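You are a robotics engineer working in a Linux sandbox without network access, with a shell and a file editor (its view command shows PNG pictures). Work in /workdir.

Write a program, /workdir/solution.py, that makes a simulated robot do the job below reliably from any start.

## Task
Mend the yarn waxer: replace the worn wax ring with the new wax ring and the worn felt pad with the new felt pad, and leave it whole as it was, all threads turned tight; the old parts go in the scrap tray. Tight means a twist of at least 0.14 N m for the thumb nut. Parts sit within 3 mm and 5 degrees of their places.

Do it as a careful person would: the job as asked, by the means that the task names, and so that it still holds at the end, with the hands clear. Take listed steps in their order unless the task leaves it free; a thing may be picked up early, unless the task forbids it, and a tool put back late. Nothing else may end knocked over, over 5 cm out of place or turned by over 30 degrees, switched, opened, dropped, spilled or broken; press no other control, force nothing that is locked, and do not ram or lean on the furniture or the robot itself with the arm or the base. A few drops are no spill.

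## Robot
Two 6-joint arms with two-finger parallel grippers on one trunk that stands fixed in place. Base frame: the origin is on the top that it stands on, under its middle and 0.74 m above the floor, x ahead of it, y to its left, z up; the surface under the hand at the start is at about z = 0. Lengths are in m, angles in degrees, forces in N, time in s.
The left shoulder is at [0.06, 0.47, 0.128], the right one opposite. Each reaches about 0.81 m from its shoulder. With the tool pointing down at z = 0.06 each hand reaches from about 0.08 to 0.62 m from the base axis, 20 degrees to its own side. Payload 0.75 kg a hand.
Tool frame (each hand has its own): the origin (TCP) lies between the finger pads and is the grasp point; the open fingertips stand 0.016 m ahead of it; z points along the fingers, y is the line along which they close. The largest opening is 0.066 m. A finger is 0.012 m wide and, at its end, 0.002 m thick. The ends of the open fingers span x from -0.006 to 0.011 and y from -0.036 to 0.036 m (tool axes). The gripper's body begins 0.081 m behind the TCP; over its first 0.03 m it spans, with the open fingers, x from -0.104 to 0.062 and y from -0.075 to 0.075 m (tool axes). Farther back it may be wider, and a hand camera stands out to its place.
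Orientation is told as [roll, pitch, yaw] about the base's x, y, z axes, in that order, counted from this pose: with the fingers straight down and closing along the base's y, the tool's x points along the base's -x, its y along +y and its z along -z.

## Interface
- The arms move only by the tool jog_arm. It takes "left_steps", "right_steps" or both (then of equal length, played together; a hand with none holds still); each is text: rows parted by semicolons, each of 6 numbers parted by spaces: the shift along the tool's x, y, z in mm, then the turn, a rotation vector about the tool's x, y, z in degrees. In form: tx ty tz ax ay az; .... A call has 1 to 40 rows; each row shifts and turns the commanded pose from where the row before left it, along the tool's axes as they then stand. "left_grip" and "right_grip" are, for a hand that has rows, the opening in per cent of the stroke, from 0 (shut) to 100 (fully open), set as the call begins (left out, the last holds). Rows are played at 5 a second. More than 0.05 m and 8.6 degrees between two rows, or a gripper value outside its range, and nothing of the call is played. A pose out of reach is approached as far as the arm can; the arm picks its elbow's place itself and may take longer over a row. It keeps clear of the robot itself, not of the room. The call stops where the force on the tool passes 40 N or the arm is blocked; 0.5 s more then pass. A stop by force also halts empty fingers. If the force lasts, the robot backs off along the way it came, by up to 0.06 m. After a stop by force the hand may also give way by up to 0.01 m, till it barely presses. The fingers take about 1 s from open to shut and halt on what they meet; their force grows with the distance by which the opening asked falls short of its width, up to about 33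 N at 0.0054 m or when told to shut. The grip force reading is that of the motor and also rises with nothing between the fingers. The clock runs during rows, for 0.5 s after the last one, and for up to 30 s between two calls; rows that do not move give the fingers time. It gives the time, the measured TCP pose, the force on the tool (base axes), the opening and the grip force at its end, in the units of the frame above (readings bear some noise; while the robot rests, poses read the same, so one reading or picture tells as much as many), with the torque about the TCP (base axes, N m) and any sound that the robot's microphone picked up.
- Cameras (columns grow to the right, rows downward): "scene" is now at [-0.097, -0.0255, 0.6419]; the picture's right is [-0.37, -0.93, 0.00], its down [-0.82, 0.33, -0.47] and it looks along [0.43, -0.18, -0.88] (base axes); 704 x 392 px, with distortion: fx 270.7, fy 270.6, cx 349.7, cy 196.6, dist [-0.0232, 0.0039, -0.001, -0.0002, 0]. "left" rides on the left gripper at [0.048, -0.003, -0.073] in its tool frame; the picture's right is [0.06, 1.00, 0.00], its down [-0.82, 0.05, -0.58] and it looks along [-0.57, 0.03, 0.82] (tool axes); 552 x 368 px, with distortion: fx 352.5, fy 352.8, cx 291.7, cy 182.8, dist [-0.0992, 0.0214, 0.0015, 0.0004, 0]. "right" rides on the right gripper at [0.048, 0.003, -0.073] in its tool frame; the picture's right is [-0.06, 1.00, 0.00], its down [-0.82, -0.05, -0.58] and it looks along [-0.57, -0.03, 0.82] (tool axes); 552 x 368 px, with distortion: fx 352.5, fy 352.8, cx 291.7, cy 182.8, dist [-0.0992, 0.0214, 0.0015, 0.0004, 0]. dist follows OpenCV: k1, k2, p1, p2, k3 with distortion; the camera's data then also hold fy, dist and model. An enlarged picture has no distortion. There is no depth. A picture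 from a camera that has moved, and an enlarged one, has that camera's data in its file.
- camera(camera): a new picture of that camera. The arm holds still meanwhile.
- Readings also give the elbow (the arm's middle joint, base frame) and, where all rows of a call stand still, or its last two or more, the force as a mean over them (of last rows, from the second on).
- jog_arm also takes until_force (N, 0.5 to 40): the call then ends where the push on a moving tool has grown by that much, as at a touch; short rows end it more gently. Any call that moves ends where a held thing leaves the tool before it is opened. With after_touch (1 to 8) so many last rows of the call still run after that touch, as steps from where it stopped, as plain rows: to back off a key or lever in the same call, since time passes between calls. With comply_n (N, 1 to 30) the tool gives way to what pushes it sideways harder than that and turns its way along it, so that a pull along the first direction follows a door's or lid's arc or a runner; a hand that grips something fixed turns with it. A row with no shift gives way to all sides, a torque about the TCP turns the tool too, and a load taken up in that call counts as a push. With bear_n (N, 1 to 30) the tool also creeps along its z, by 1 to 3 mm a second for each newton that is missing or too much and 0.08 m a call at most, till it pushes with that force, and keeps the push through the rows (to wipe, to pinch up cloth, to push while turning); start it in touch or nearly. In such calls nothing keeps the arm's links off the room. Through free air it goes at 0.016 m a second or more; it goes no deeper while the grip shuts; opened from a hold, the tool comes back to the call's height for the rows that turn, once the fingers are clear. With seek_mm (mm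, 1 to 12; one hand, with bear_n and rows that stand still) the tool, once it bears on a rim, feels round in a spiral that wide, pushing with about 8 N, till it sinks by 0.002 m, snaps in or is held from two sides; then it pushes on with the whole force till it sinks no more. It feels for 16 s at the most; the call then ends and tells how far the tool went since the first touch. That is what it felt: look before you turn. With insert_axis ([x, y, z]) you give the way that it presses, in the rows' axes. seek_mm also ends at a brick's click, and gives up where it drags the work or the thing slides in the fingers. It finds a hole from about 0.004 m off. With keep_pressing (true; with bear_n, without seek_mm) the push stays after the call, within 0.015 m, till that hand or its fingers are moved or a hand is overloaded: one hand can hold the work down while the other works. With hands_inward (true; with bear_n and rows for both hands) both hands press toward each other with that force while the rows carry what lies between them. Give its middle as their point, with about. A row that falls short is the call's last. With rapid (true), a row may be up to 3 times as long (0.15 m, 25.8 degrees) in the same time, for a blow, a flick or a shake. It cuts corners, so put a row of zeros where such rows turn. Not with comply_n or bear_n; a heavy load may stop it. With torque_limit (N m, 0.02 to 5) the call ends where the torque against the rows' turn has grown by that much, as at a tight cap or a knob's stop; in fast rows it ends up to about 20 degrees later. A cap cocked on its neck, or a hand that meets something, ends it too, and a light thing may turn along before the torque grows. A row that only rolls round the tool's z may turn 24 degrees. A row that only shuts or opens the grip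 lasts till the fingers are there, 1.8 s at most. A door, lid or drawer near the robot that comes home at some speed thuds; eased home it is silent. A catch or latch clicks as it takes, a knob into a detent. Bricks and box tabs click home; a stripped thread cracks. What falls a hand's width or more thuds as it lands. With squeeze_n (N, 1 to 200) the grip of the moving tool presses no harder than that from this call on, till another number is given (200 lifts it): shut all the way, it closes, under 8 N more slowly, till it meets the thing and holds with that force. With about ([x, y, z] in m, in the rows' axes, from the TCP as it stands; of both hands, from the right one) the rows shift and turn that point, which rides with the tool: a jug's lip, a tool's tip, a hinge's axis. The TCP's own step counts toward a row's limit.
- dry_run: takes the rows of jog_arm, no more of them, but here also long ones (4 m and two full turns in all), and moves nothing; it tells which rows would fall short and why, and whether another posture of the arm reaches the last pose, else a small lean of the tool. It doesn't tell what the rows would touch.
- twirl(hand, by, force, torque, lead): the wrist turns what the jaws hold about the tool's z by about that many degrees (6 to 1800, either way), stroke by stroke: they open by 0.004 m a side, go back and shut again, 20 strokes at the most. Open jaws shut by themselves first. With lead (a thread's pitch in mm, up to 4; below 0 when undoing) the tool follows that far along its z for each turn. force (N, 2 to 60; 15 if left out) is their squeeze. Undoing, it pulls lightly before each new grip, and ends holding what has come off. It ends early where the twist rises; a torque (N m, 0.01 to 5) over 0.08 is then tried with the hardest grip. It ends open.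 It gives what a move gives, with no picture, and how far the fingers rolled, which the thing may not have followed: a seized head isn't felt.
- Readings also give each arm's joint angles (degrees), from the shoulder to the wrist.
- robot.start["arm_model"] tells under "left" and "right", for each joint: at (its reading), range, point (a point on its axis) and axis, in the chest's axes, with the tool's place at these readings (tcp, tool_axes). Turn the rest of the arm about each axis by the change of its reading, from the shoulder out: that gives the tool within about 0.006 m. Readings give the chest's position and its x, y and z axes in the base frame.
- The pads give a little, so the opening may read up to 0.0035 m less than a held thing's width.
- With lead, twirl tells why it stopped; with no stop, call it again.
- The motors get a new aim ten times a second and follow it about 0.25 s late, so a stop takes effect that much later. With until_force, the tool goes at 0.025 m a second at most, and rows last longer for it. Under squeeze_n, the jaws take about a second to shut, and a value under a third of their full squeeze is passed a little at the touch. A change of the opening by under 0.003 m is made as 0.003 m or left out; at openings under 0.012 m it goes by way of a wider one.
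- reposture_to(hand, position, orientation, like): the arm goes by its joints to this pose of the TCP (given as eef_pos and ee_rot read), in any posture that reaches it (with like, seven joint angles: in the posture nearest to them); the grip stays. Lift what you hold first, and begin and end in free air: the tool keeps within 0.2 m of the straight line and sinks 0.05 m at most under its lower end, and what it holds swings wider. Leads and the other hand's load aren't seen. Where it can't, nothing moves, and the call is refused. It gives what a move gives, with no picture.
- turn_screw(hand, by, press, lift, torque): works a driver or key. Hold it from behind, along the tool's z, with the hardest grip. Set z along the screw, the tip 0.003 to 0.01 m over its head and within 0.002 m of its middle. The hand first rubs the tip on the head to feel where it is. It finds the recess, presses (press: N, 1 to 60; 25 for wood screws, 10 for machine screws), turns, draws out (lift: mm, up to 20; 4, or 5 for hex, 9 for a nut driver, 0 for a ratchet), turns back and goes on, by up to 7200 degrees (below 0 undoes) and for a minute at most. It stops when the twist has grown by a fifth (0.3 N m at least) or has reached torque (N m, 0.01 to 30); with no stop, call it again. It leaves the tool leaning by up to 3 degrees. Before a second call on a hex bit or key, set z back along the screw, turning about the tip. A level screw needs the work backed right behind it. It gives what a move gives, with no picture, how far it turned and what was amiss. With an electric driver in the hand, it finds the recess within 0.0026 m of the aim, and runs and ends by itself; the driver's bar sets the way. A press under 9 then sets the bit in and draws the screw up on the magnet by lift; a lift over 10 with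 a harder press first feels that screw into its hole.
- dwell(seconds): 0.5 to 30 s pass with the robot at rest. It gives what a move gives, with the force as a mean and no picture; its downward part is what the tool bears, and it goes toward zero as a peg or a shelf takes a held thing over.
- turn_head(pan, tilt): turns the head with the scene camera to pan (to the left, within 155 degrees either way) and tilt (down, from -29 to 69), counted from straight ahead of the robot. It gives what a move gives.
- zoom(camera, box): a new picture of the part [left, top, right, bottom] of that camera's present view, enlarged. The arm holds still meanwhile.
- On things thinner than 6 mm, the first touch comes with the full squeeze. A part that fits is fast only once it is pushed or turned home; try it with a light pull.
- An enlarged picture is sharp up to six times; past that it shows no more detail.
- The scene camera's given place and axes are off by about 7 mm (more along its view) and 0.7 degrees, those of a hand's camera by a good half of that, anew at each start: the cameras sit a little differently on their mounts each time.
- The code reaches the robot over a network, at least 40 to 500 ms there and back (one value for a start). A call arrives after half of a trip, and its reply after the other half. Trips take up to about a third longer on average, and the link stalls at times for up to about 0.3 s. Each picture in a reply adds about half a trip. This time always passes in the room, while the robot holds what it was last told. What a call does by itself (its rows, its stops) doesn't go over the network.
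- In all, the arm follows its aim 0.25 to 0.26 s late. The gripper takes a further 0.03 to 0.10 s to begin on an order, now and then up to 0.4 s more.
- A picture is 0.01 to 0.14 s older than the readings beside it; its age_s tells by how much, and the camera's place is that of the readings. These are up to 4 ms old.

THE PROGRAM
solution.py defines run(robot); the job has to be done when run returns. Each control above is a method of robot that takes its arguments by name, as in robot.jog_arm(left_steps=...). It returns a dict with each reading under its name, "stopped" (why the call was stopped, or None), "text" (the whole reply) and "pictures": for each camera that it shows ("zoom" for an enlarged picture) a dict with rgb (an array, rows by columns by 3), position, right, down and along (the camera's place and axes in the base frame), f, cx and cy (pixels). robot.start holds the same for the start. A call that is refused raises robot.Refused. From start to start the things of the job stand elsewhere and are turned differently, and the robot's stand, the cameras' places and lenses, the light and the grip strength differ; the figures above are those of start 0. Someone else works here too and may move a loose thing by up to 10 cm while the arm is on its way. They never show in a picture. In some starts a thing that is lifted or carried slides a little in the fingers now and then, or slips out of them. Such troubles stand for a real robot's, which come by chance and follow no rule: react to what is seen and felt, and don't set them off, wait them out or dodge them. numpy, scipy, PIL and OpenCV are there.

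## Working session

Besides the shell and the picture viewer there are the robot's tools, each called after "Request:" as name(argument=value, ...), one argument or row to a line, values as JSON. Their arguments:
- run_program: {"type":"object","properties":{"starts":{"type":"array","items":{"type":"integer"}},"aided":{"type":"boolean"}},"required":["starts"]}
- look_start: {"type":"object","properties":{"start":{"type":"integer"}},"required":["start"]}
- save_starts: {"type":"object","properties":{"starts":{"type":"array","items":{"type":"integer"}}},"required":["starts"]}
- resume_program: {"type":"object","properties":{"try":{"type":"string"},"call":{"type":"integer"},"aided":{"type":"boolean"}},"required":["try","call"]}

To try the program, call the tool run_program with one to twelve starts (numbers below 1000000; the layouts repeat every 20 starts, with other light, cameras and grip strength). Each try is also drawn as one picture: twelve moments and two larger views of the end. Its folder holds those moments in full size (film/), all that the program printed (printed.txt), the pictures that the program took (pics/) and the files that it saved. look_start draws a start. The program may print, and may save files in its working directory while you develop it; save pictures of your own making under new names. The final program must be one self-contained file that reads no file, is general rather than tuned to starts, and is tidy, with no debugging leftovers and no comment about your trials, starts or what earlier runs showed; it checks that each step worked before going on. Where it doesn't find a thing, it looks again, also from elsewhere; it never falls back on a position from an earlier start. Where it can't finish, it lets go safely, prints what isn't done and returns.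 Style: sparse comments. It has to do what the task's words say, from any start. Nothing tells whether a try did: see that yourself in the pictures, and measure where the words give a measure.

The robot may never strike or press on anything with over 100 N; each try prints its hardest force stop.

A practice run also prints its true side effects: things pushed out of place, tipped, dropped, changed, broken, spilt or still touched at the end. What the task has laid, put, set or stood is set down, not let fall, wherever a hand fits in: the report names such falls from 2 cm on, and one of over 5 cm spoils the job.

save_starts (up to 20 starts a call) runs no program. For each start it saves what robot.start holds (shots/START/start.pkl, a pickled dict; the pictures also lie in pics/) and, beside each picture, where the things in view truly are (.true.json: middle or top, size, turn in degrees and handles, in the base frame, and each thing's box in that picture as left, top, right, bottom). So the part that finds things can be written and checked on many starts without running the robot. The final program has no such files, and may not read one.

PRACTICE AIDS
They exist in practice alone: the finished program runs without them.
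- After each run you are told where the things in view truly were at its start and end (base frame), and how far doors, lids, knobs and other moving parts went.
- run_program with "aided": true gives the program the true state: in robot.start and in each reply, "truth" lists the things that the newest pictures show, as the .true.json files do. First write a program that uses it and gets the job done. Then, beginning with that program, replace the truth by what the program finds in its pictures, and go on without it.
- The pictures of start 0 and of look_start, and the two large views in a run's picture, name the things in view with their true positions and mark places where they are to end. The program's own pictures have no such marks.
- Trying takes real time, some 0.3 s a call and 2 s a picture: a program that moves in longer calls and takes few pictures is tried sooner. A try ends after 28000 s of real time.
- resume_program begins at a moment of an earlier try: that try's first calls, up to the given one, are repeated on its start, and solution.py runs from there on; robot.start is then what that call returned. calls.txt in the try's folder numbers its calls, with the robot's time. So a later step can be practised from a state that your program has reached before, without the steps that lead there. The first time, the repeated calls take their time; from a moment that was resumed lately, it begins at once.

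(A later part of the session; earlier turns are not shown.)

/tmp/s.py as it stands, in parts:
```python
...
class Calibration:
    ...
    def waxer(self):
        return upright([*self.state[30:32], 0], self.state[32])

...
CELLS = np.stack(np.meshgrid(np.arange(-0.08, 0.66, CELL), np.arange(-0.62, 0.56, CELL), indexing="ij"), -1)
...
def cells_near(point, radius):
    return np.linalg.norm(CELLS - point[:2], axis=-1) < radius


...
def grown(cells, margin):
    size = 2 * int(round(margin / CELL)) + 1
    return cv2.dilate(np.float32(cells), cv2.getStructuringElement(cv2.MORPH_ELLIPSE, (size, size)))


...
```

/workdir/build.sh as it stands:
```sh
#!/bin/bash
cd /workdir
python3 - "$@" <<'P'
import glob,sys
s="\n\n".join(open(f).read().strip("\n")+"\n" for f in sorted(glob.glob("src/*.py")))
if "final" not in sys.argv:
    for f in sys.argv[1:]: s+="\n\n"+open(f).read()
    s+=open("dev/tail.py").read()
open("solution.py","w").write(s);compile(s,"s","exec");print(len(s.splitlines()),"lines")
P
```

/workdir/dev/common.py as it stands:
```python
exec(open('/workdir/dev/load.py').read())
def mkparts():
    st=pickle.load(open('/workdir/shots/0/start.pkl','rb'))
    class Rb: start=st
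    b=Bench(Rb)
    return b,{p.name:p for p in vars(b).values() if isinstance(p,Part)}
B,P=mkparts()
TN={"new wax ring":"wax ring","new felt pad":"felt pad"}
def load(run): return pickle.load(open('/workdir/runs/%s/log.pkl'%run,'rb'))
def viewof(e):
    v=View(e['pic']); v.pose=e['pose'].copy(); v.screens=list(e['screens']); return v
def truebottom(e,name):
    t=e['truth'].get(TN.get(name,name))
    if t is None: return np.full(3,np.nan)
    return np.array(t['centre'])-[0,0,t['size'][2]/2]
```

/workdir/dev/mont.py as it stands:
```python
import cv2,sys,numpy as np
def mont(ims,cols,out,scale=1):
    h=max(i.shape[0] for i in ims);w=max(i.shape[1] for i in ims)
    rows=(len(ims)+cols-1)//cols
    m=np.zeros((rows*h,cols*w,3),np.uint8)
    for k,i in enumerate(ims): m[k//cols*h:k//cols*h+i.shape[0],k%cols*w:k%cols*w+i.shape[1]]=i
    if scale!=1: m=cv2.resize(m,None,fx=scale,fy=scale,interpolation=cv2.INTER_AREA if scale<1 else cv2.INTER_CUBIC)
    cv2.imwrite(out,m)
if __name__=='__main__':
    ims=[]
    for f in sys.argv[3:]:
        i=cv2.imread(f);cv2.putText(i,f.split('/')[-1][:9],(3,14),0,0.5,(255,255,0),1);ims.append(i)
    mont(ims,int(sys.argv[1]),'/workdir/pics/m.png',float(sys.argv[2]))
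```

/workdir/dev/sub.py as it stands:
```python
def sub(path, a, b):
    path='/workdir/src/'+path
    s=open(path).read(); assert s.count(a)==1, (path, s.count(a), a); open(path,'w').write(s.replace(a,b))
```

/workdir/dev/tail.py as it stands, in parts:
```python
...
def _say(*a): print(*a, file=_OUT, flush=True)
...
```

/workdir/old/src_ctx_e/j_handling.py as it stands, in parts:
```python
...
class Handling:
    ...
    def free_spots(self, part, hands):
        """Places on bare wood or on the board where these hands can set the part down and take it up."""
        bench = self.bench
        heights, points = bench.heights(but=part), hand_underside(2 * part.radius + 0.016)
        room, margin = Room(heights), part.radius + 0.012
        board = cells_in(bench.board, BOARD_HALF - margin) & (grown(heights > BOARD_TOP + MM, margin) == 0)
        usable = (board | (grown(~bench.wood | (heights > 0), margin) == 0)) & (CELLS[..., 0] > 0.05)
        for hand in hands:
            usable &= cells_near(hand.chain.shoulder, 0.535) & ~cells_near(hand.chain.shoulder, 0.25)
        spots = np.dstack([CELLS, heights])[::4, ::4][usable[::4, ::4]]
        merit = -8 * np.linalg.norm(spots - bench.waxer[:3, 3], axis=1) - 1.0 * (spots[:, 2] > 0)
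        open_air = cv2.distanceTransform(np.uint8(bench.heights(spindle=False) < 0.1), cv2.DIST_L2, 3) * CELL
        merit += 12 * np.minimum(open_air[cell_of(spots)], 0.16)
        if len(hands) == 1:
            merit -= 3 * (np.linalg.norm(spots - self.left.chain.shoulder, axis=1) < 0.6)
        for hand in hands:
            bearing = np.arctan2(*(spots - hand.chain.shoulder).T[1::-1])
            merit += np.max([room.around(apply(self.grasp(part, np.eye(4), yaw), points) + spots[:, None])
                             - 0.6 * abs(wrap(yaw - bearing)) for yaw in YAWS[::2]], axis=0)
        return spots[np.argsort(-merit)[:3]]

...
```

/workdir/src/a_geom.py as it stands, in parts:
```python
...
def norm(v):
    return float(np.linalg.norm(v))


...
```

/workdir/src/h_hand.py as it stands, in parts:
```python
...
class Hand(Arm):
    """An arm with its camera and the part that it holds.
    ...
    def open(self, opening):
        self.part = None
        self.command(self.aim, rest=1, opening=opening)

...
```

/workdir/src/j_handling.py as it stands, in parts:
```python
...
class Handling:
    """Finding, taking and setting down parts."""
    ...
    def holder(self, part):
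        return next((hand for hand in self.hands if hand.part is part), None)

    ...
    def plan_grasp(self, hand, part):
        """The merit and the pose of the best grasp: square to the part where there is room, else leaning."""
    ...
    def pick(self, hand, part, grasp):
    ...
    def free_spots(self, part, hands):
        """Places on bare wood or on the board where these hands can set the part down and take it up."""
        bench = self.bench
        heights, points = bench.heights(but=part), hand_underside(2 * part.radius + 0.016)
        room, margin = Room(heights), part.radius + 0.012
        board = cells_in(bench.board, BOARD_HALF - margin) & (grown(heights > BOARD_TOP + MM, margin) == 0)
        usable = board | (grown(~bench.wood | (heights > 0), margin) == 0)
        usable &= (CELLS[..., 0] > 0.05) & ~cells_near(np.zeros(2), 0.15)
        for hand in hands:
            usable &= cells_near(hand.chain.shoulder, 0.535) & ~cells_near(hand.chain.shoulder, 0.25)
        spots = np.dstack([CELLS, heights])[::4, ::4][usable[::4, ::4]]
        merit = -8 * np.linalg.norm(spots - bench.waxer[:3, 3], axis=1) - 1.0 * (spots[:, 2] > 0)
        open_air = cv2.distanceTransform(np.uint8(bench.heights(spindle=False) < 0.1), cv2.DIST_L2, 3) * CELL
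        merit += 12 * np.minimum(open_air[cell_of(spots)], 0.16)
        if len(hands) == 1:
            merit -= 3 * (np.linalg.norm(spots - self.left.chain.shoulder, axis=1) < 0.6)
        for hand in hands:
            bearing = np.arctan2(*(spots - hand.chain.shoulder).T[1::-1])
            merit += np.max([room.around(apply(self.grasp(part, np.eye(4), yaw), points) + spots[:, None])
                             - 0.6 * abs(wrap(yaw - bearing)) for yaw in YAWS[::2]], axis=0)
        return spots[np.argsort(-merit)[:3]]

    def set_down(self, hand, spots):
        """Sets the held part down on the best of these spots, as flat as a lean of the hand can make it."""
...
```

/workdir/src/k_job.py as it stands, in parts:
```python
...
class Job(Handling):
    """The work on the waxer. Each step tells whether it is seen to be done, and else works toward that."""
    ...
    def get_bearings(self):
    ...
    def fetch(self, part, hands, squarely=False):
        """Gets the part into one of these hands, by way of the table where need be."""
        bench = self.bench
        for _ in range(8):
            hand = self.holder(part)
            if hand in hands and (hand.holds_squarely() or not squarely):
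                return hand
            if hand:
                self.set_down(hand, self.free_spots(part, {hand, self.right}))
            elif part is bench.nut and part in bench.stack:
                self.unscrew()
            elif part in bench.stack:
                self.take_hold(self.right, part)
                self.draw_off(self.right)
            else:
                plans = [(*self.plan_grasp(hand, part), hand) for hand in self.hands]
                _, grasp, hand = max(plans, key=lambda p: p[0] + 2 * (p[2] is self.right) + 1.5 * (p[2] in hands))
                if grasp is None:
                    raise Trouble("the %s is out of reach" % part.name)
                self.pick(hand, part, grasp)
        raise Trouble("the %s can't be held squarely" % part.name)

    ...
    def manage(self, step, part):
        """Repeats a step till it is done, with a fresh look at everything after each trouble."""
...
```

```bash
cd /workdir && cat > dev/x_spots.py <<'P'
def _mend(self):
    self.get_bearings()
    b = self.bench
    for part in (b.ring, b.pad, b.nut):
        s = self.free_spots(part, self.hands)
        _say("SPOTS", part.name, len(s), (s[:, :2] * 1e3).round().tolist())
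    self.steps = []
Job.mend = _mend
P
cat > dev/spots2.py <<'P'
exec(open('/workdir/dev/common.py').read())
import glob
seen={}
for r in sorted(glob.glob('/workdir/runs/04[3-7]_start*')): seen.setdefault(int(r.split('start')[1])%20,os.path.basename(r))
H=Handling.__new__(Handling); H.bench=B; H.right,H.left=H.hands=B.hands
for k in sorted(seen):
    e=[e for e in load(seen[k]) if e['kind']=='survey' and e['ok']][1]
    B.waxer,B.tray,B.board,B.wood,B.tall=e['T'],e['tray'],e['board'],e['wood'],e['tall']
    print(k,(B.waxer[:2,3]*1e3).round().tolist(),*[(H.free_spots(p,h)[:1,:2]*1e3).round().tolist() for p,h in ((B.ring,B.hands),(B.pad,B.hands),(B.ring,[B.left]))])
P
cat dev/load.py | head -8; python3 dev/spots2.py
```

```text
import pickle,sys,glob,json,os,time
sys.path.insert(0,'/workdir/dev')
from mont import mont
for _f in sorted(glob.glob('/workdir/src/*.py')): exec(compile(open(_f).read(),_f,'exec'))
np.set_printoptions(precision=2,suppress=True,linewidth=190)
def readpose(r,side):
    return pose(Rotation.from_euler("xyz", r[side + "_ee_rot"], degrees=True).as_matrix()@FINGERS_DOWN,r[side+"_eef_pos"])
def bgr(v): return np.ascontiguousarray(np.clip(v.rgb-5,0,255).astype(np.uint8)[...,::-1])
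0 [232.0, -53.0] [[310.0, -0.0]] [[310.0, -0.0]] [[320.0, 40.0]]
1 [159.0, -90.0] [[280.0, -10.0]] [[280.0, -10.0]] [[270.0, -20.0]]
2 [309.0, -90.0] [[180.0, -50.0]] [[180.0, -50.0]] [[180.0, -50.0]]
3 [219.0, -123.0] [[150.0, 10.0]] [[150.0, 10.0]] [[200.0, 80.0]]
4 [244.0, -45.0] [[160.0, 50.0]] [[160.0, 50.0]] [[170.0, 70.0]]
5 [258.0, 9.0] [[150.0, -50.0]] [[150.0, -50.0]] [[350.0, 90.0]]
6 [143.0, -20.0] [[280.0, 10.0]] [[280.0, 10.0]] [[250.0, 40.0]]
7 [205.0, -157.0] [[200.0, -30.0]] [[200.0, -30.0]] [[200.0, -30.0]]
8 [235.0, -47.0] [[150.0, -50.0]] [[150.0, -50.0]] [[330.0, 30.0]]
9 [347.0, -91.0] [[220.0, -40.0]] [[220.0, -40.0]] [[300.0, 60.0]]
10 [196.0, -50.0] [[310.0, -0.0]] [[310.0, -0.0]] [[300.0, 10.0]]
11 [334.0, -122.0] [[210.0, -40.0]] [[210.0, -40.0]] [[270.0, 20.0]]
12 [250.0, -23.0] [[150.0, 50.0]] [[150.0, 50.0]] [[370.0, 40.0]]
13 [345.0, -9.0] [[220.0, 20.0]] [[220.0, 20.0]] [[220.0, -40.0]]
14 [177.0, -92.0] [[270.0, -10.0]] [[270.0, -10.0]] [[270.0, -10.0]]
15 [185.0, -175.0] [[160.0, -20.0]] [[160.0, -20.0]] [[160.0, -20.0]]
16 [159.0, -165.0] [[220.0, -40.0]] [[220.0, -40.0]] [[220.0, -40.0]]
17 [175.0, -48.0] [[310.0, -0.0]] [[310.0, -0.0]] [[300.0, -0.0]]
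18 [308.0, -80.0] [[180.0, -50.0]] [[180.0, -50.0]] [[180.0, -50.0]]
19 [196.0, -32.0] [[310.0, -0.0]] [[310.0, -0.0]] [[310.0, 10.0]]
```

```bash
cd /workdir && python3 - <<'P'
exec(open('/workdir/dev/sub.py').read())
sub('j_handling.py', """        usable = board | (grown(~bench.wood | (heights > 0), margin) == 0)
        usable &= (CELLS[..., 0] > 0.05) & ~cells_near(np.zeros(2), 0.15)
""", """        usable = (board | (grown(~bench.wood | (heights > 0), margin) == 0)) & (CELLS[..., 0] > 0.05)
""")
sub('j_handling.py', """        open_air = cv2""", """        merit -= 6 * (np.linalg.norm(spots, axis=1) < 0.15)
        open_air = cv2""")
sub('k_job.py', "self.free_spots(part, {hand, self.right}))", "self.free_spots(part, [hand] if hand in hands else self.hands))")
P
python3 dev/spots2.py | cut -c1-90 | sed -n '1p;5p;6p;9p;13p'
cat > dev/x_hand.py <<'P'
def _mend(self):
    self.get_bearings()
    b = self.bench
    square = Hand.holds_squarely
    count = []
    def once(h):
        count.append(1)
        return len(count) > 1 and square(h)
    def regrip(part):
        hand = self.fetch(part, self.hands, squarely=True); _say("REGRIPPED", hand.side)
        self.set_down(hand, self.free_spots(part, [hand])); return True
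    def handover(part):
        if not self.holder(part):
            self.pick(self.left, part, self.plan_grasp(self.left, part)[1])
        hand = self.fetch(part, [self.right], squarely=True); _say("HANDED", hand.side)
        self.set_down(hand, self.free_spots(part, [hand])); return True
    self.manage(handover, b.ring)
    Hand.holds_squarely = once
    self.manage(regrip, b.pad)
    self.steps = []
Job.mend = _mend
P
./build.sh dev/x_hand.py
```

```text
0 [232.0, -53.0] [[120.0, 60.0]] [[120.0, 60.0]] [[320.0, 40.0]]
4 [244.0, -45.0] [[160.0, 50.0]] [[160.0, 50.0]] [[170.0, 70.0]]
5 [258.0, 9.0] [[150.0, -50.0]] [[150.0, -50.0]] [[350.0, 90.0]]
8 [235.0, -47.0] [[120.0, 60.0]] [[120.0, 60.0]] [[330.0, 30.0]]
12 [250.0, -23.0] [[150.0, 50.0]] [[150.0, 50.0]] [[370.0, 40.0]]
1846 lines
```

Request:
run_program(
  starts=[248,244,232,225],
  aided=true,
)

```text
start 248: the program ran to its end; ended at 217 s after 121 calls; force stops 0; side effects: none; picture: runs/061_start248/film.png
truly, at the start (base frame, m): yarn waxer middle [0.235, -0.049, 0.054], turned -72.0 degrees; porcelain disc middle [0.235, -0.049, 0.039], turned -72.0 degrees; wax ring middle [0.322, 0.202, 0.02], turned 91.0 degrees; porcelain disc middle [0.235, -0.049, 0.064], turned -72.0 degrees; felt pad middle [0.376, 0.202, 0.017], turned -30.0 degrees; brass weight middle [0.235, -0.049, 0.086], turned -72.0 degrees; thumb nut middle [0.235, -0.049, 0.105], turned -72.0 degrees; scrap tray top [0.361, -0.349, 0.004], turned -95.0 degrees; waxer parts board middle [0.337, 0.203, 0.006], turned -91.0 degrees; scrap tray middle [0.361, -0.349, 0.011], turned -95.0 degrees; leaflet middle [0.588, -0.028, 0.133], turned -88.0 degrees
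truly, at the end (base frame, m): yarn waxer middle [0.235, -0.049, 0.054], turned -72.0 degrees; porcelain disc middle [0.235, -0.049, 0.039], turned -72.0 degrees; wax ring middle [0.349, -0.093, 0.008], turned 166.0 degrees; porcelain disc middle [0.235, -0.049, 0.064], turned -72.0 degrees; felt pad middle [0.316, 0.054, 0.005], turned -65.0 degrees; brass weight middle [0.235, -0.049, 0.086], turned -72.0 degrees; thumb nut middle [0.235, -0.049, 0.105], turned -72.0 degrees; scrap tray top [0.361, -0.349, 0.004], turned -95.0 degrees; scrap tray middle [0.361, -0.349, 0.011], turned -95.0 degrees; waxer parts board middle [0.337, 0.203, 0.006], turned -91.0 degrees

start 244: the program ran to its end; ended at 207 s after 119 calls; force stops 0; side effects: none; picture: runs/061_start244/film.png
truly, at the start (base frame, m): yarn waxer middle [0.247, -0.045, 0.054], turned -107.0 degrees; porcelain disc middle [0.247, -0.045, 0.039], turned -107.0 degrees; wax ring middle [0.167, 0.247, 0.02], turned 174.0 degrees; porcelain disc middle [0.247, -0.045, 0.064], turned -107.0 degrees; felt pad middle [0.215, 0.211, 0.017], turned -118.0 degrees; brass weight middle [0.247, -0.045, 0.086], turned -107.0 degrees; thumb nut middle [0.247, -0.045, 0.105], turned -107.0 degrees; worn felt pad middle [0.247, -0.045, 0.073], turned -107.0 degrees; scrap tray top [0.246, -0.34, 0.004], turned -95.0 degrees; leaflet middle [0.478, -0.033, 0.133], turned -92.0 degrees; waxer parts board middle [0.231, 0.206, 0.006], turned -96.0 degrees; scrap tray middle [0.246, -0.34, 0.011], turned -95.0 degrees
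truly, at the end (base frame, m): yarn waxer middle [0.247, -0.045, 0.054], turned -107.0 degrees; porcelain disc middle [0.247, -0.045, 0.039], turned -107.0 degrees; wax ring middle [0.2, -0.203, 0.008], turned 74.0 degrees; porcelain disc middle [0.247, -0.045, 0.064], turned -107.0 degrees; felt pad middle [0.174, 0.061, 0.005], turned 144.0 degrees; brass weight middle [0.247, -0.045, 0.086], turned -107.0 degrees; thumb nut middle [0.247, -0.045, 0.105], turned -107.0 degrees; scrap tray top [0.246, -0.34, 0.004], turned -95.0 degrees; scrap tray middle [0.246, -0.34, 0.011], turned -95.0 degrees; waxer parts board middle [0.231, 0.206, 0.006], turned -96.0 degrees

start 232: the program ran to its end; ended at 230 s after 126 calls; force stops 0; side effects: none; picture: runs/061_start232/film.png
truly, at the start (base frame, m): yarn waxer middle [0.253, -0.028, 0.054], turned -103.0 degrees; porcelain disc middle [0.253, -0.028, 0.039], turned -103.0 degrees; wax ring middle [0.347, 0.214, 0.02], turned 107.0 degrees; porcelain disc middle [0.253, -0.028, 0.064], turned -103.0 degrees; felt pad middle [0.229, 0.268, 0.013], turned -104.0 degrees; brass weight middle [0.253, -0.028, 0.086], turned -103.0 degrees; thumb nut middle [0.253, -0.028, 0.105], turned -103.0 degrees; worn felt pad middle [0.253, -0.028, 0.073], turned -103.0 degrees; scrap tray top [0.303, -0.27, 0.004], turned -107.0 degrees; waxer parts board middle [0.345, 0.255, 0.006], turned -90.0 degrees; scrap tray middle [0.303, -0.27, 0.011], turned -107.0 degrees; leaflet middle [0.585, 0.035, 0.133], turned -85.0 degrees
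truly, at the end (base frame, m): yarn waxer middle [0.253, -0.028, 0.054], turned -103.0 degrees; porcelain disc middle [0.253, -0.028, 0.039], turned -103.0 degrees; wax ring middle [0.353, -0.097, 0.008], turned -148.0 degrees; porcelain disc middle [0.253, -0.028, 0.064], turned -103.0 degrees; felt pad middle [0.169, 0.104, 0.005], turned 83.0 degrees; brass weight middle [0.253, -0.028, 0.086], turned -103.0 degrees; thumb nut middle [0.253, -0.028, 0.105], turned -103.0 degrees; scrap tray top [0.303, -0.27, 0.004], turned -107.0 degrees; scrap tray middle [0.303, -0.27, 0.011], turned -107.0 degrees; waxer parts board middle [0.345, 0.255, 0.006], turned -90.0 degrees

start 225: the program ran to its end; ended at 228 s after 131 calls; force stops 0; side effects: none; picture: runs/061_start225/film.png
truly, at the start (base frame, m): yarn waxer middle [0.26, 0.006, 0.054], turned -71.0 degrees; porcelain disc middle [0.26, 0.006, 0.039], turned -71.0 degrees; wax ring middle [0.246, 0.226, 0.02], turned -114.0 degrees; porcelain disc middle [0.26, 0.006, 0.064], turned -71.0 degrees; felt pad middle [0.417, 0.214, 0.017], turned -16.0 degrees; brass weight middle [0.26, 0.006, 0.086], turned -71.0 degrees; thumb nut middle [0.26, 0.006, 0.105], turned -71.0 degrees; worn felt pad middle [0.26, 0.006, 0.073], turned -71.0 degrees; scrap tray top [0.331, -0.267, 0.004], turned -87.0 degrees; waxer parts board middle [0.346, 0.273, 0.006], turned -87.0 degrees; scrap tray middle [0.331, -0.267, 0.011], turned -87.0 degrees; leaflet middle [0.606, -0.034, 0.133], turned -88.0 degrees
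truly, at the end (base frame, m): yarn waxer middle [0.26, 0.006, 0.054], turned -71.0 degrees; porcelain disc middle [0.26, 0.006, 0.039], turned -71.0 degrees; wax ring middle [0.222, -0.157, 0.008], turned 178.0 degrees; porcelain disc middle [0.26, 0.006, 0.064], turned -71.0 degrees; felt pad middle [0.36, 0.086, 0.005], turned -65.0 degrees; brass weight middle [0.26, 0.006, 0.086], turned -71.0 degrees; thumb nut middle [0.26, 0.006, 0.105], turned -71.0 degrees; worn felt pad middle [0.26, 0.006, 0.073], turned -71.0 degrees; scrap tray top [0.331, -0.267, 0.004], turned -87.0 degrees; scrap tray middle [0.331, -0.267, 0.011], turned -87.0 degrees; waxer parts board middle [0.346, 0.273, 0.006], turned -87.0 degrees
Trouble: the new wax ring isn't where it was
```

```bash
cd /workdir && grep -hE "HANDED|REGRIPPED|SHORT|TROUBLE" runs/061_*/log.txt | cut -c1-100 | tr '\n' ';'; cp -r src old/src_ctx_g && ./build.sh final && awk 'length>120' solution.py | wc -l; grep -c "pickle\|truth\|_say" solution.py; md5sum solution.py; cp solution.py old/solution_062.py
```

```text
TROUBLE the new wax ring isn't where it was (after #21);HANDED right;REGRIPPED left;HANDED right;REGRIPPED left;HANDED right;REGRIPPED left;HANDED right;REGRIPPED left;1730 lines
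0
0
3d57e7acd194e76c62c6903bac9a0071  solution.py
```

Request:
run_program(
  starts=[250,251,252,253,254,255,256,257,258,259],
)

```text
start 250: the program ran to its end; ended at 873 s after 562 calls; force stops 0; side effects: none; picture: runs/062_start250/film.png
truly, at the start (base frame, m): yarn waxer middle [0.197, -0.051, 0.054], turned -41.0 degrees; porcelain disc middle [0.197, -0.051, 0.039], turned -41.0 degrees; wax ring middle [0.228, 0.192, 0.02], turned 177.0 degrees; porcelain disc middle [0.197, -0.051, 0.064], turned -41.0 degrees; felt pad middle [0.406, 0.189, 0.017], turned 130.0 degrees; brass weight middle [0.197, -0.051, 0.086], turned -41.0 degrees; thumb nut middle [0.197, -0.051, 0.105], turned -41.0 degrees; worn felt pad middle [0.197, -0.051, 0.073], turned -41.0 degrees; scrap tray top [0.346, -0.301, 0.004], turned -70.0 degrees; waxer parts board middle [0.332, 0.267, 0.006], turned -91.0 degrees; scrap tray middle [0.346, -0.301, 0.011], turned -70.0 degrees; leaflet middle [0.595, 0.088, 0.133], turned -93.0 degrees
truly, at the end (base frame, m): yarn waxer middle [0.197, -0.053, 0.054], turned -41.0 degrees; porcelain disc middle [0.197, -0.053, 0.039], turned -41.0 degrees; porcelain disc middle [0.196, -0.053, 0.064], turned -38.0 degrees; felt pad middle [0.196, -0.053, 0.073], turned -176.0 degrees; brass weight middle [0.197, -0.053, 0.086], turned -41.0 degrees; thumb nut middle [0.197, -0.053, 0.105], turned 87.0 degrees; worn wax ring middle [0.334, -0.279, 0.012], turned -36.0 degrees; worn felt pad middle [0.353, -0.328, 0.009], turned -38.0 degrees; scrap tray top [0.347, -0.3, 0.004], turned -70.0 degrees; scrap tray middle [0.347, -0.3, 0.011], turned -70.0 degrees; waxer parts board middle [0.332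, 0.267, 0.006], turned -91.0 degrees
Trouble: the new felt pad isn't where it was
The thumb nut is tightened with 0.27 N m.

start 251: the program ran to its end; ended at 834 s after 560 calls; force stops 0; side effects: none; picture: runs/062_start251/film.png
truly, at the start (base frame, m): yarn waxer middle [0.337, -0.121, 0.054], turned -79.0 degrees; porcelain disc middle [0.337, -0.121, 0.039], turned -79.0 degrees; wax ring middle [0.293, 0.199, 0.02], turned -111.0 degrees; porcelain disc middle [0.337, -0.121, 0.064], turned -79.0 degrees; felt pad middle [0.379, 0.242, 0.017], turned 165.0 degrees; brass weight middle [0.337, -0.121, 0.086], turned -79.0 degrees; thumb nut middle [0.337, -0.121, 0.105], turned -79.0 degrees; worn wax ring middle [0.337, -0.121, 0.052], turned -79.0 degrees; worn felt pad middle [0.337, -0.121, 0.073], turned -79.0 degrees; scrap tray top [0.309, -0.368, 0.004], turned -86.0 degrees; scrap tray middle [0.309, -0.368, 0.011], turned -86.0 degrees; leaflet middle [0.556, -0.193, 0.133], turned -81.0 degrees; waxer parts board middle [0.333, 0.202, 0.006], turned -76.0 degrees
truly, at the end (base frame, m): yarn waxer middle [0.337, -0.121, 0.054], turned -79.0 degrees; porcelain disc middle [0.337, -0.121, 0.039], turned -80.0 degrees; wax ring middle [0.337, -0.121, 0.052], turned -173.0 degrees; porcelain disc middle [0.337, -0.121, 0.064], turned -83.0 degrees; felt pad middle [0.337, -0.121, 0.073], turned 76.0 degrees; brass weight middle [0.338, -0.121, 0.086], turned -107.0 degrees; thumb nut middle [0.337, -0.121, 0.105], turned 19.0 degrees; worn wax ring middle [0.324, -0.395, 0.012], turned -150.0 degrees; worn felt pad middle [0.3, -0.352, 0.009], turned -72.0 degrees; scrap tray top [0.309, -0.368, 0.004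], turned -86.0 degrees; scrap tray middle [0.309, -0.368, 0.011], turned -86.0 degrees; waxer parts board middle [0.333, 0.202, 0.006], turned -76.0 degrees; leaflet middle [0.556, -0.193, 0.133], turned -81.0 degrees
The thumb nut is tightened with 0.34 N m.

start 252: the program ran to its end; ended at 1072 s after 576 calls; force stops 0; side effects: none; picture: runs/062_start252/film.png
truly, at the start (base frame, m): yarn waxer middle [0.253, -0.028, 0.054], turned -103.0 degrees; porcelain disc middle [0.253, -0.028, 0.039], turned -103.0 degrees; wax ring middle [0.347, 0.214, 0.02], turned 107.0 degrees; porcelain disc middle [0.253, -0.028, 0.064], turned -103.0 degrees; felt pad middle [0.229, 0.268, 0.013], turned -104.0 degrees; brass weight middle [0.253, -0.028, 0.086], turned -103.0 degrees; thumb nut middle [0.253, -0.028, 0.105], turned -103.0 degrees; worn felt pad middle [0.253, -0.028, 0.073], turned -103.0 degrees; scrap tray top [0.303, -0.27, 0.004], turned -107.0 degrees; waxer parts board middle [0.345, 0.255, 0.006], turned -90.0 degrees; scrap tray middle [0.303, -0.27, 0.011], turned -107.0 degrees; leaflet middle [0.585, 0.035, 0.133], turned -85.0 degrees
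truly, at the end (base frame, m): yarn waxer middle [0.253, -0.028, 0.054], turned -103.0 degrees; porcelain disc middle [0.253, -0.028, 0.039], turned -102.0 degrees; porcelain disc middle [0.253, -0.028, 0.064], turned -98.0 degrees; felt pad middle [0.253, -0.028, 0.073], turned 88.0 degrees; brass weight middle [0.253, -0.028, 0.086], turned -76.0 degrees; thumb nut middle [0.253, -0.028, 0.105], turned -124.0 degrees; worn wax ring middle [0.308, -0.298, 0.012], turned -46.0 degrees; worn felt pad middle [0.304, -0.252, 0.009], turned -113.0 degrees; scrap tray top [0.303, -0.27, 0.004], turned -107.0 degrees; scrap tray middle [0.303, -0.27, 0.011], turned -107.0 degrees; waxer parts board middle [0.345, 0.255, 0.006], turned -90.0 degrees
Trouble: the brass weight slipped out of the fingers
The thumb nut is tightened with 0.26 N m.

start 253: the program ran to its end; ended at 972 s after 609 calls; force stops 0; side effects: none; picture: runs/062_start253/film.png
truly, at the start (base frame, m): yarn waxer middle [0.349, -0.011, 0.054], turned -97.0 degrees; porcelain disc middle [0.349, -0.011, 0.039], turned -97.0 degrees; wax ring middle [0.229, 0.171, 0.017], turned 132.0 degrees; porcelain disc middle [0.349, -0.011, 0.064], turned -97.0 degrees; felt pad middle [0.245, 0.281, 0.017], turned -46.0 degrees; brass weight middle [0.349, -0.011, 0.086], turned -97.0 degrees; thumb nut middle [0.349, -0.011, 0.105], turned -97.0 degrees; worn wax ring middle [0.349, -0.011, 0.052], turned -97.0 degrees; worn felt pad middle [0.349, -0.011, 0.073], turned -97.0 degrees; scrap tray top [0.315, -0.289, 0.004], turned -97.0 degrees; waxer parts board middle [0.345, 0.255, 0.006], turned -90.0 degrees; leaflet middle [0.557, -0.103, 0.133], turned -81.0 degrees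; scrap tray middle [0.315, -0.289, 0.011], turned -97.0 degrees
truly, at the end (base frame, m): yarn waxer middle [0.348, -0.013, 0.054], turned -97.0 degrees; porcelain disc middle [0.348, -0.013, 0.039], turned -99.0 degrees; wax ring middle [0.348, -0.012, 0.052], turned -166.0 degrees; porcelain disc middle [0.348, -0.012, 0.064], turned -102.0 degrees; felt pad middle [0.348, -0.012, 0.073], turned -106.0 degrees; brass weight middle [0.348, -0.013, 0.086], turned 175.0 degrees; thumb nut middle [0.348, -0.013, 0.105], turned -47.0 degrees; worn wax ring middle [0.295, -0.312, 0.012], turned -127.0 degrees; worn felt pad middle [0.315, -0.267, 0.009], turned -113.0 degrees; scrap tray top [0.316, -0.288, 0.004], turned -97.0 degrees; scrap tray middle [0.316, -0.288, 0.011], turned -97.0 degrees; waxer parts board middle [0.345, 0.255, 0.006], turned -90.0 degrees
Trouble: the brass weight slipped out of the fingers
The thumb nut is tightened with 0.25 N m.

start 254: the program ran to its end; ended at 968 s after 554 calls; force stops 0; side effects: none; picture: runs/062_start254/film.png
truly, at the start (base frame, m): yarn waxer middle [0.177, -0.092, 0.054], turned -60.0 degrees; porcelain disc middle [0.177, -0.092, 0.039], turned -60.0 degrees; wax ring middle [0.171, 0.152, 0.02], turned -25.0 degrees; porcelain disc middle [0.177, -0.092, 0.064], turned -60.0 degrees; felt pad middle [0.252, 0.131, 0.017], turned -95.0 degrees; brass weight middle [0.177, -0.092, 0.086], turned -60.0 degrees; thumb nut middle [0.177, -0.092, 0.105], turned -60.0 degrees; scrap tray top [0.254, -0.38, 0.004], turned -92.0 degrees; scrap tray middle [0.254, -0.38, 0.011], turned -92.0 degrees; leaflet middle [0.501, -0.112, 0.133], turned -88.0 degrees; waxer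 parts board middle [0.23, 0.17, 0.006], turned -101.0 degrees
truly, at the end (base frame, m): yarn waxer middle [0.175, -0.097, 0.054], turned -61.0 degrees; porcelain disc middle [0.176, -0.097, 0.039], turned -61.0 degrees; porcelain disc middle [0.175, -0.097, 0.064], turned -61.0 degrees; felt pad middle [0.175, -0.097, 0.073], turned -87.0 degrees; brass weight middle [0.175, -0.097, 0.086], turned -60.0 degrees; thumb nut middle [0.175, -0.097, 0.105], turned 44.0 degrees; worn wax ring middle [0.254, -0.406, 0.012], turned -76.0 degrees; worn felt pad middle [0.249, -0.359, 0.009], turned -88.0 degrees; scrap tray top [0.258, -0.383, 0.004], turned -92.0 degrees; scrap tray middle [0.258, -0.383, 0.011], turned -92.0 degrees; waxer parts board middle [0.23, 0.17, 0.006], turned -101.0 degrees; leaflet middle [0.501, -0.112, 0.133], turned -88.0 degrees
The thumb nut is tightened with 0.25 N m.

start 255: the program ran to its end; ended at 988 s after 556 calls; force stops 0; side effects: none; picture: runs/062_start255/film.png
truly, at the start (base frame, m): yarn waxer middle [0.186, -0.174, 0.054], turned -129.0 degrees; porcelain disc middle [0.186, -0.174, 0.039], turned -129.0 degrees; wax ring middle [0.185, 0.125, 0.02], turned 125.0 degrees; porcelain disc middle [0.186, -0.174, 0.064], turned -129.0 degrees; felt pad middle [0.242, 0.077, 0.017], turned 106.0 degrees; brass weight middle [0.186, -0.174, 0.086], turned -129.0 degrees; thumb nut middle [0.186, -0.174, 0.105], turned -129.0 degrees; scrap tray top [0.234, -0.452, 0.004], turned -80.0 degrees; scrap tray middle [0.234, -0.452, 0.011], turned -80.0 degrees; leaflet middle [0.501, -0.214, 0.133], turned -87.0 degrees
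truly, at the end (base frame, m): yarn waxer middle [0.186, -0.177, 0.054], turned -129.0 degrees; porcelain disc middle [0.186, -0.177, 0.039], turned -130.0 degrees; wax ring middle [0.186, -0.176, 0.052], turned 143.0 degrees; porcelain disc middle [0.186, -0.177, 0.064], turned -55.0 degrees; felt pad middle [0.186, -0.176, 0.073], turned 106.0 degrees; brass weight middle [0.186, -0.177, 0.086], turned -135.0 degrees; thumb nut middle [0.186, -0.177, 0.105], turned 175.0 degrees; worn wax ring middle [0.242, -0.418, 0.012], turned -151.0 degrees; worn felt pad middle [0.237, -0.469, 0.009], turned -151.0 degrees; scrap tray top [0.234, -0.452, 0.004], turned -80.0 degrees; scrap tray middle [0.234, -0.452, 0.011], turned -80.0 degrees; leaflet middle [0.501, -0.214, 0.133], turned -87.0 degrees; waxer parts board middle [0.225, 0.107, 0.006], turned -97.0 degrees
Trouble: the new wax ring isn't where it was
The thumb nut is tightened with 0.24 N m.

start 256: the program ran to its end; ended at 931 s after 560 calls; force stops 0; side effects: none; picture: runs/062_start256/film.png
truly, at the start (base frame, m): yarn waxer middle [0.152, -0.166, 0.054], turned -49.0 degrees; porcelain disc middle [0.152, -0.166, 0.039], turned -49.0 degrees; wax ring middle [0.198, 0.061, 0.02], turned -143.0 degrees; porcelain disc middle [0.152, -0.166, 0.064], turned -49.0 degrees; felt pad middle [0.218, 0.138, 0.017], turned 62.0 degrees; brass weight middle [0.152, -0.166, 0.086], turned -49.0 degrees; thumb nut middle [0.152, -0.166, 0.105], turned -49.0 degrees; worn felt pad middle [0.152, -0.166, 0.073], turned -49.0 degrees; scrap tray top [0.274, -0.406, 0.004], turned -75.0 degrees; scrap tray middle [0.274, -0.406, 0.011], turned -75.0 degrees; leaflet middle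 [0.481, -0.125, 0.133], turned -92.0 degrees; waxer parts board middle [0.245, 0.105, 0.006], turned -90.0 degrees
truly, at the end (base frame, m): yarn waxer middle [0.152, -0.167, 0.054], turned -49.0 degrees; porcelain disc middle [0.152, -0.167, 0.039], turned -49.0 degrees; porcelain disc middle [0.152, -0.167, 0.064], turned -49.0 degrees; felt pad middle [0.152, -0.167, 0.073], turned -86.0 degrees; brass weight middle [0.152, -0.167, 0.086], turned -41.0 degrees; thumb nut middle [0.152, -0.167, 0.105], turned -130.0 degrees; worn wax ring middle [0.29, -0.43, 0.012], turned -136.0 degrees; worn felt pad middle [0.265, -0.389, 0.009], turned -54.0 degrees; scrap tray top [0.273, -0.409, 0.004], turned -76.0 degrees; scrap tray middle [0.273, -0.409, 0.011], turned -76.0 degrees; leaflet middle [0.481, -0.125, 0.133], turned -92.0 degrees; waxer parts board middle [0.245, 0.105, 0.006], turned -90.0 degrees
Trouble: the thumb nut isn't where it was
The thumb nut is tightened with 0.29 N m.

start 257: the program ran to its end; ended at 889 s after 540 calls; force stops 0; side effects: none; picture: runs/062_start257/film.png
truly, at the start (base frame, m): yarn waxer middle [0.183, -0.05, 0.054], turned -112.0 degrees; porcelain disc middle [0.183, -0.05, 0.039], turned -112.0 degrees; wax ring middle [0.279, 0.25, 0.02], turned 47.0 degrees; porcelain disc middle [0.183, -0.05, 0.064], turned -112.0 degrees; felt pad middle [0.234, 0.184, 0.017], turned -154.0 degrees; brass weight middle [0.183, -0.05, 0.086], turned -112.0 degrees; thumb nut middle [0.183, -0.05, 0.105], turned -112.0 degrees; scrap tray top [0.278, -0.347, 0.004], turned -76.0 degrees; leaflet middle [0.546, -0.078, 0.133], turned -84.0 degrees; waxer parts board middle [0.297, 0.227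, 0.006], turned -93.0 degrees; scrap tray middle [0.278, -0.347, 0.011], turned -76.0 degrees
truly, at the end (base frame, m): yarn waxer middle [0.182, -0.052, 0.054], turned -112.0 degrees; porcelain disc middle [0.182, -0.052, 0.039], turned -113.0 degrees; wax ring middle [0.182, -0.052, 0.052], turned -30.0 degrees; porcelain disc middle [0.182, -0.052, 0.064], turned -113.0 degrees; felt pad middle [0.182, -0.052, 0.073], turned -112.0 degrees; brass weight middle [0.182, -0.052, 0.086], turned -114.0 degrees; thumb nut middle [0.182, -0.052, 0.105], turned -167.0 degrees; worn wax ring middle [0.28, -0.372, 0.012], turned -128.0 degrees; worn felt pad middle [0.266, -0.325, 0.009], turned -115.0 degrees; scrap tray top [0.278, -0.347, 0.004], turned -76.0 degrees; scrap tray middle [0.278, -0.347, 0.011], turned -76.0 degrees; waxer parts board middle [0.297, 0.227, 0.006], turned -93.0 degrees
The thumb nut is tightened with 0.26 N m.

start 258: the program ran to its end; ended at 964 s after 562 calls; force stops 0; side effects: none; picture: runs/062_start258/film.png
truly, at the start (base frame, m): yarn waxer middle [0.313, -0.077, 0.054], turned -69.0 degrees; porcelain disc middle [0.313, -0.077, 0.039], turned -69.0 degrees; wax ring middle [0.179, 0.185, 0.02], turned -3.0 degrees; porcelain disc middle [0.313, -0.077, 0.064], turned -69.0 degrees; felt pad middle [0.267, 0.162, 0.017], turned 24.0 degrees; brass weight middle [0.313, -0.077, 0.086], turned -69.0 degrees; thumb nut middle [0.313, -0.077, 0.105], turned -69.0 degrees; worn wax ring middle [0.313, -0.077, 0.052], turned -69.0 degrees; worn felt pad middle [0.313, -0.077, 0.073], turned -69.0 degrees; scrap tray top [0.34, -0.308, 0.004], turned -105.0 degrees; waxer parts board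 middle [0.28, 0.185, 0.006], turned -103.0 degrees; leaflet middle [0.56, -0.059, 0.133], turned -93.0 degrees; scrap tray middle [0.34, -0.308, 0.011], turned -105.0 degrees
truly, at the end (base frame, m): yarn waxer middle [0.313, -0.076, 0.054], turned -69.0 degrees; porcelain disc middle [0.313, -0.076, 0.039], turned -68.0 degrees; porcelain disc middle [0.313, -0.077, 0.064], turned -69.0 degrees; felt pad middle [0.313, -0.076, 0.073], turned -33.0 degrees; brass weight middle [0.313, -0.077, 0.086], turned -64.0 degrees; thumb nut middle [0.313, -0.076, 0.105], turned -135.0 degrees; worn wax ring middle [0.345, -0.285, 0.012], turned -66.0 degrees; worn felt pad middle [0.33, -0.334, 0.009], turned -78.0 degrees; scrap tray top [0.341, -0.308, 0.004], turned -105.0 degrees; scrap tray middle [0.341, -0.308, 0.011], turned -105.0 degrees; waxer parts board middle [0.28, 0.185, 0.006], turned -103.0 degrees
The thumb nut is tightened with 0.26 N m.

start 259: the program ran to its end; ended at 843 s after 567 calls; force stops 0; side effects: none; picture: runs/062_start259/film.png
truly, at the start (base frame, m): yarn waxer middle [0.191, -0.03, 0.054], turned -108.0 degrees; porcelain disc middle [0.191, -0.03, 0.039], turned -108.0 degrees; wax ring middle [0.361, 0.245, 0.02], turned 115.0 degrees; porcelain disc middle [0.191, -0.03, 0.064], turned -108.0 degrees; felt pad middle [0.259, 0.236, 0.017], turned -105.0 degrees; brass weight middle [0.191, -0.03, 0.086], turned -108.0 degrees; thumb nut middle [0.191, -0.03, 0.105], turned -108.0 degrees; scrap tray top [0.334, -0.295, 0.004], turned -97.0 degrees; leaflet middle [0.541, -0.103, 0.133], turned -88.0 degrees; waxer parts board middle [0.294, 0.24, 0.006], turned -88.0 degrees; scrap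 tray middle [0.334, -0.295, 0.011], turned -97.0 degrees
truly, at the end (base frame, m): yarn waxer middle [0.19, -0.031, 0.054], turned -108.0 degrees; porcelain disc middle [0.191, -0.031, 0.039], turned -107.0 degrees; porcelain disc middle [0.19, -0.031, 0.064], turned -108.0 degrees; felt pad middle [0.191, -0.031, 0.073], turned -33.0 degrees; brass weight middle [0.19, -0.031, 0.086], turned -108.0 degrees; thumb nut middle [0.19, -0.031, 0.105], turned -21.0 degrees; worn wax ring middle [0.312, -0.32, 0.012], turned -150.0 degrees; worn felt pad middle [0.329, -0.275, 0.009], turned -116.0 degrees; scrap tray top [0.334, -0.295, 0.004], turned -97.0 degrees; scrap tray middle [0.334, -0.295, 0.011], turned -97.0 degrees; waxer parts board middle [0.294, 0.24, 0.006], turned -88.0 degrees
The thumb nut is tightened with 0.27 N m.
```

```bash
cd /workdir && md5sum solution.py old/solution_062.py && wc -l solution.py && python3 -c "import ast;ast.parse(open('solution.py').read());print('ok')" && ls
```

```text
3d57e7acd194e76c62c6903bac9a0071  solution.py
3d57e7acd194e76c62c6903bac9a0071  old/solution_062.py
1730 solution.py
ok
build.sh
dev
layouts.txt
old
pics
runs
shots
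solution.py
src
start0
```

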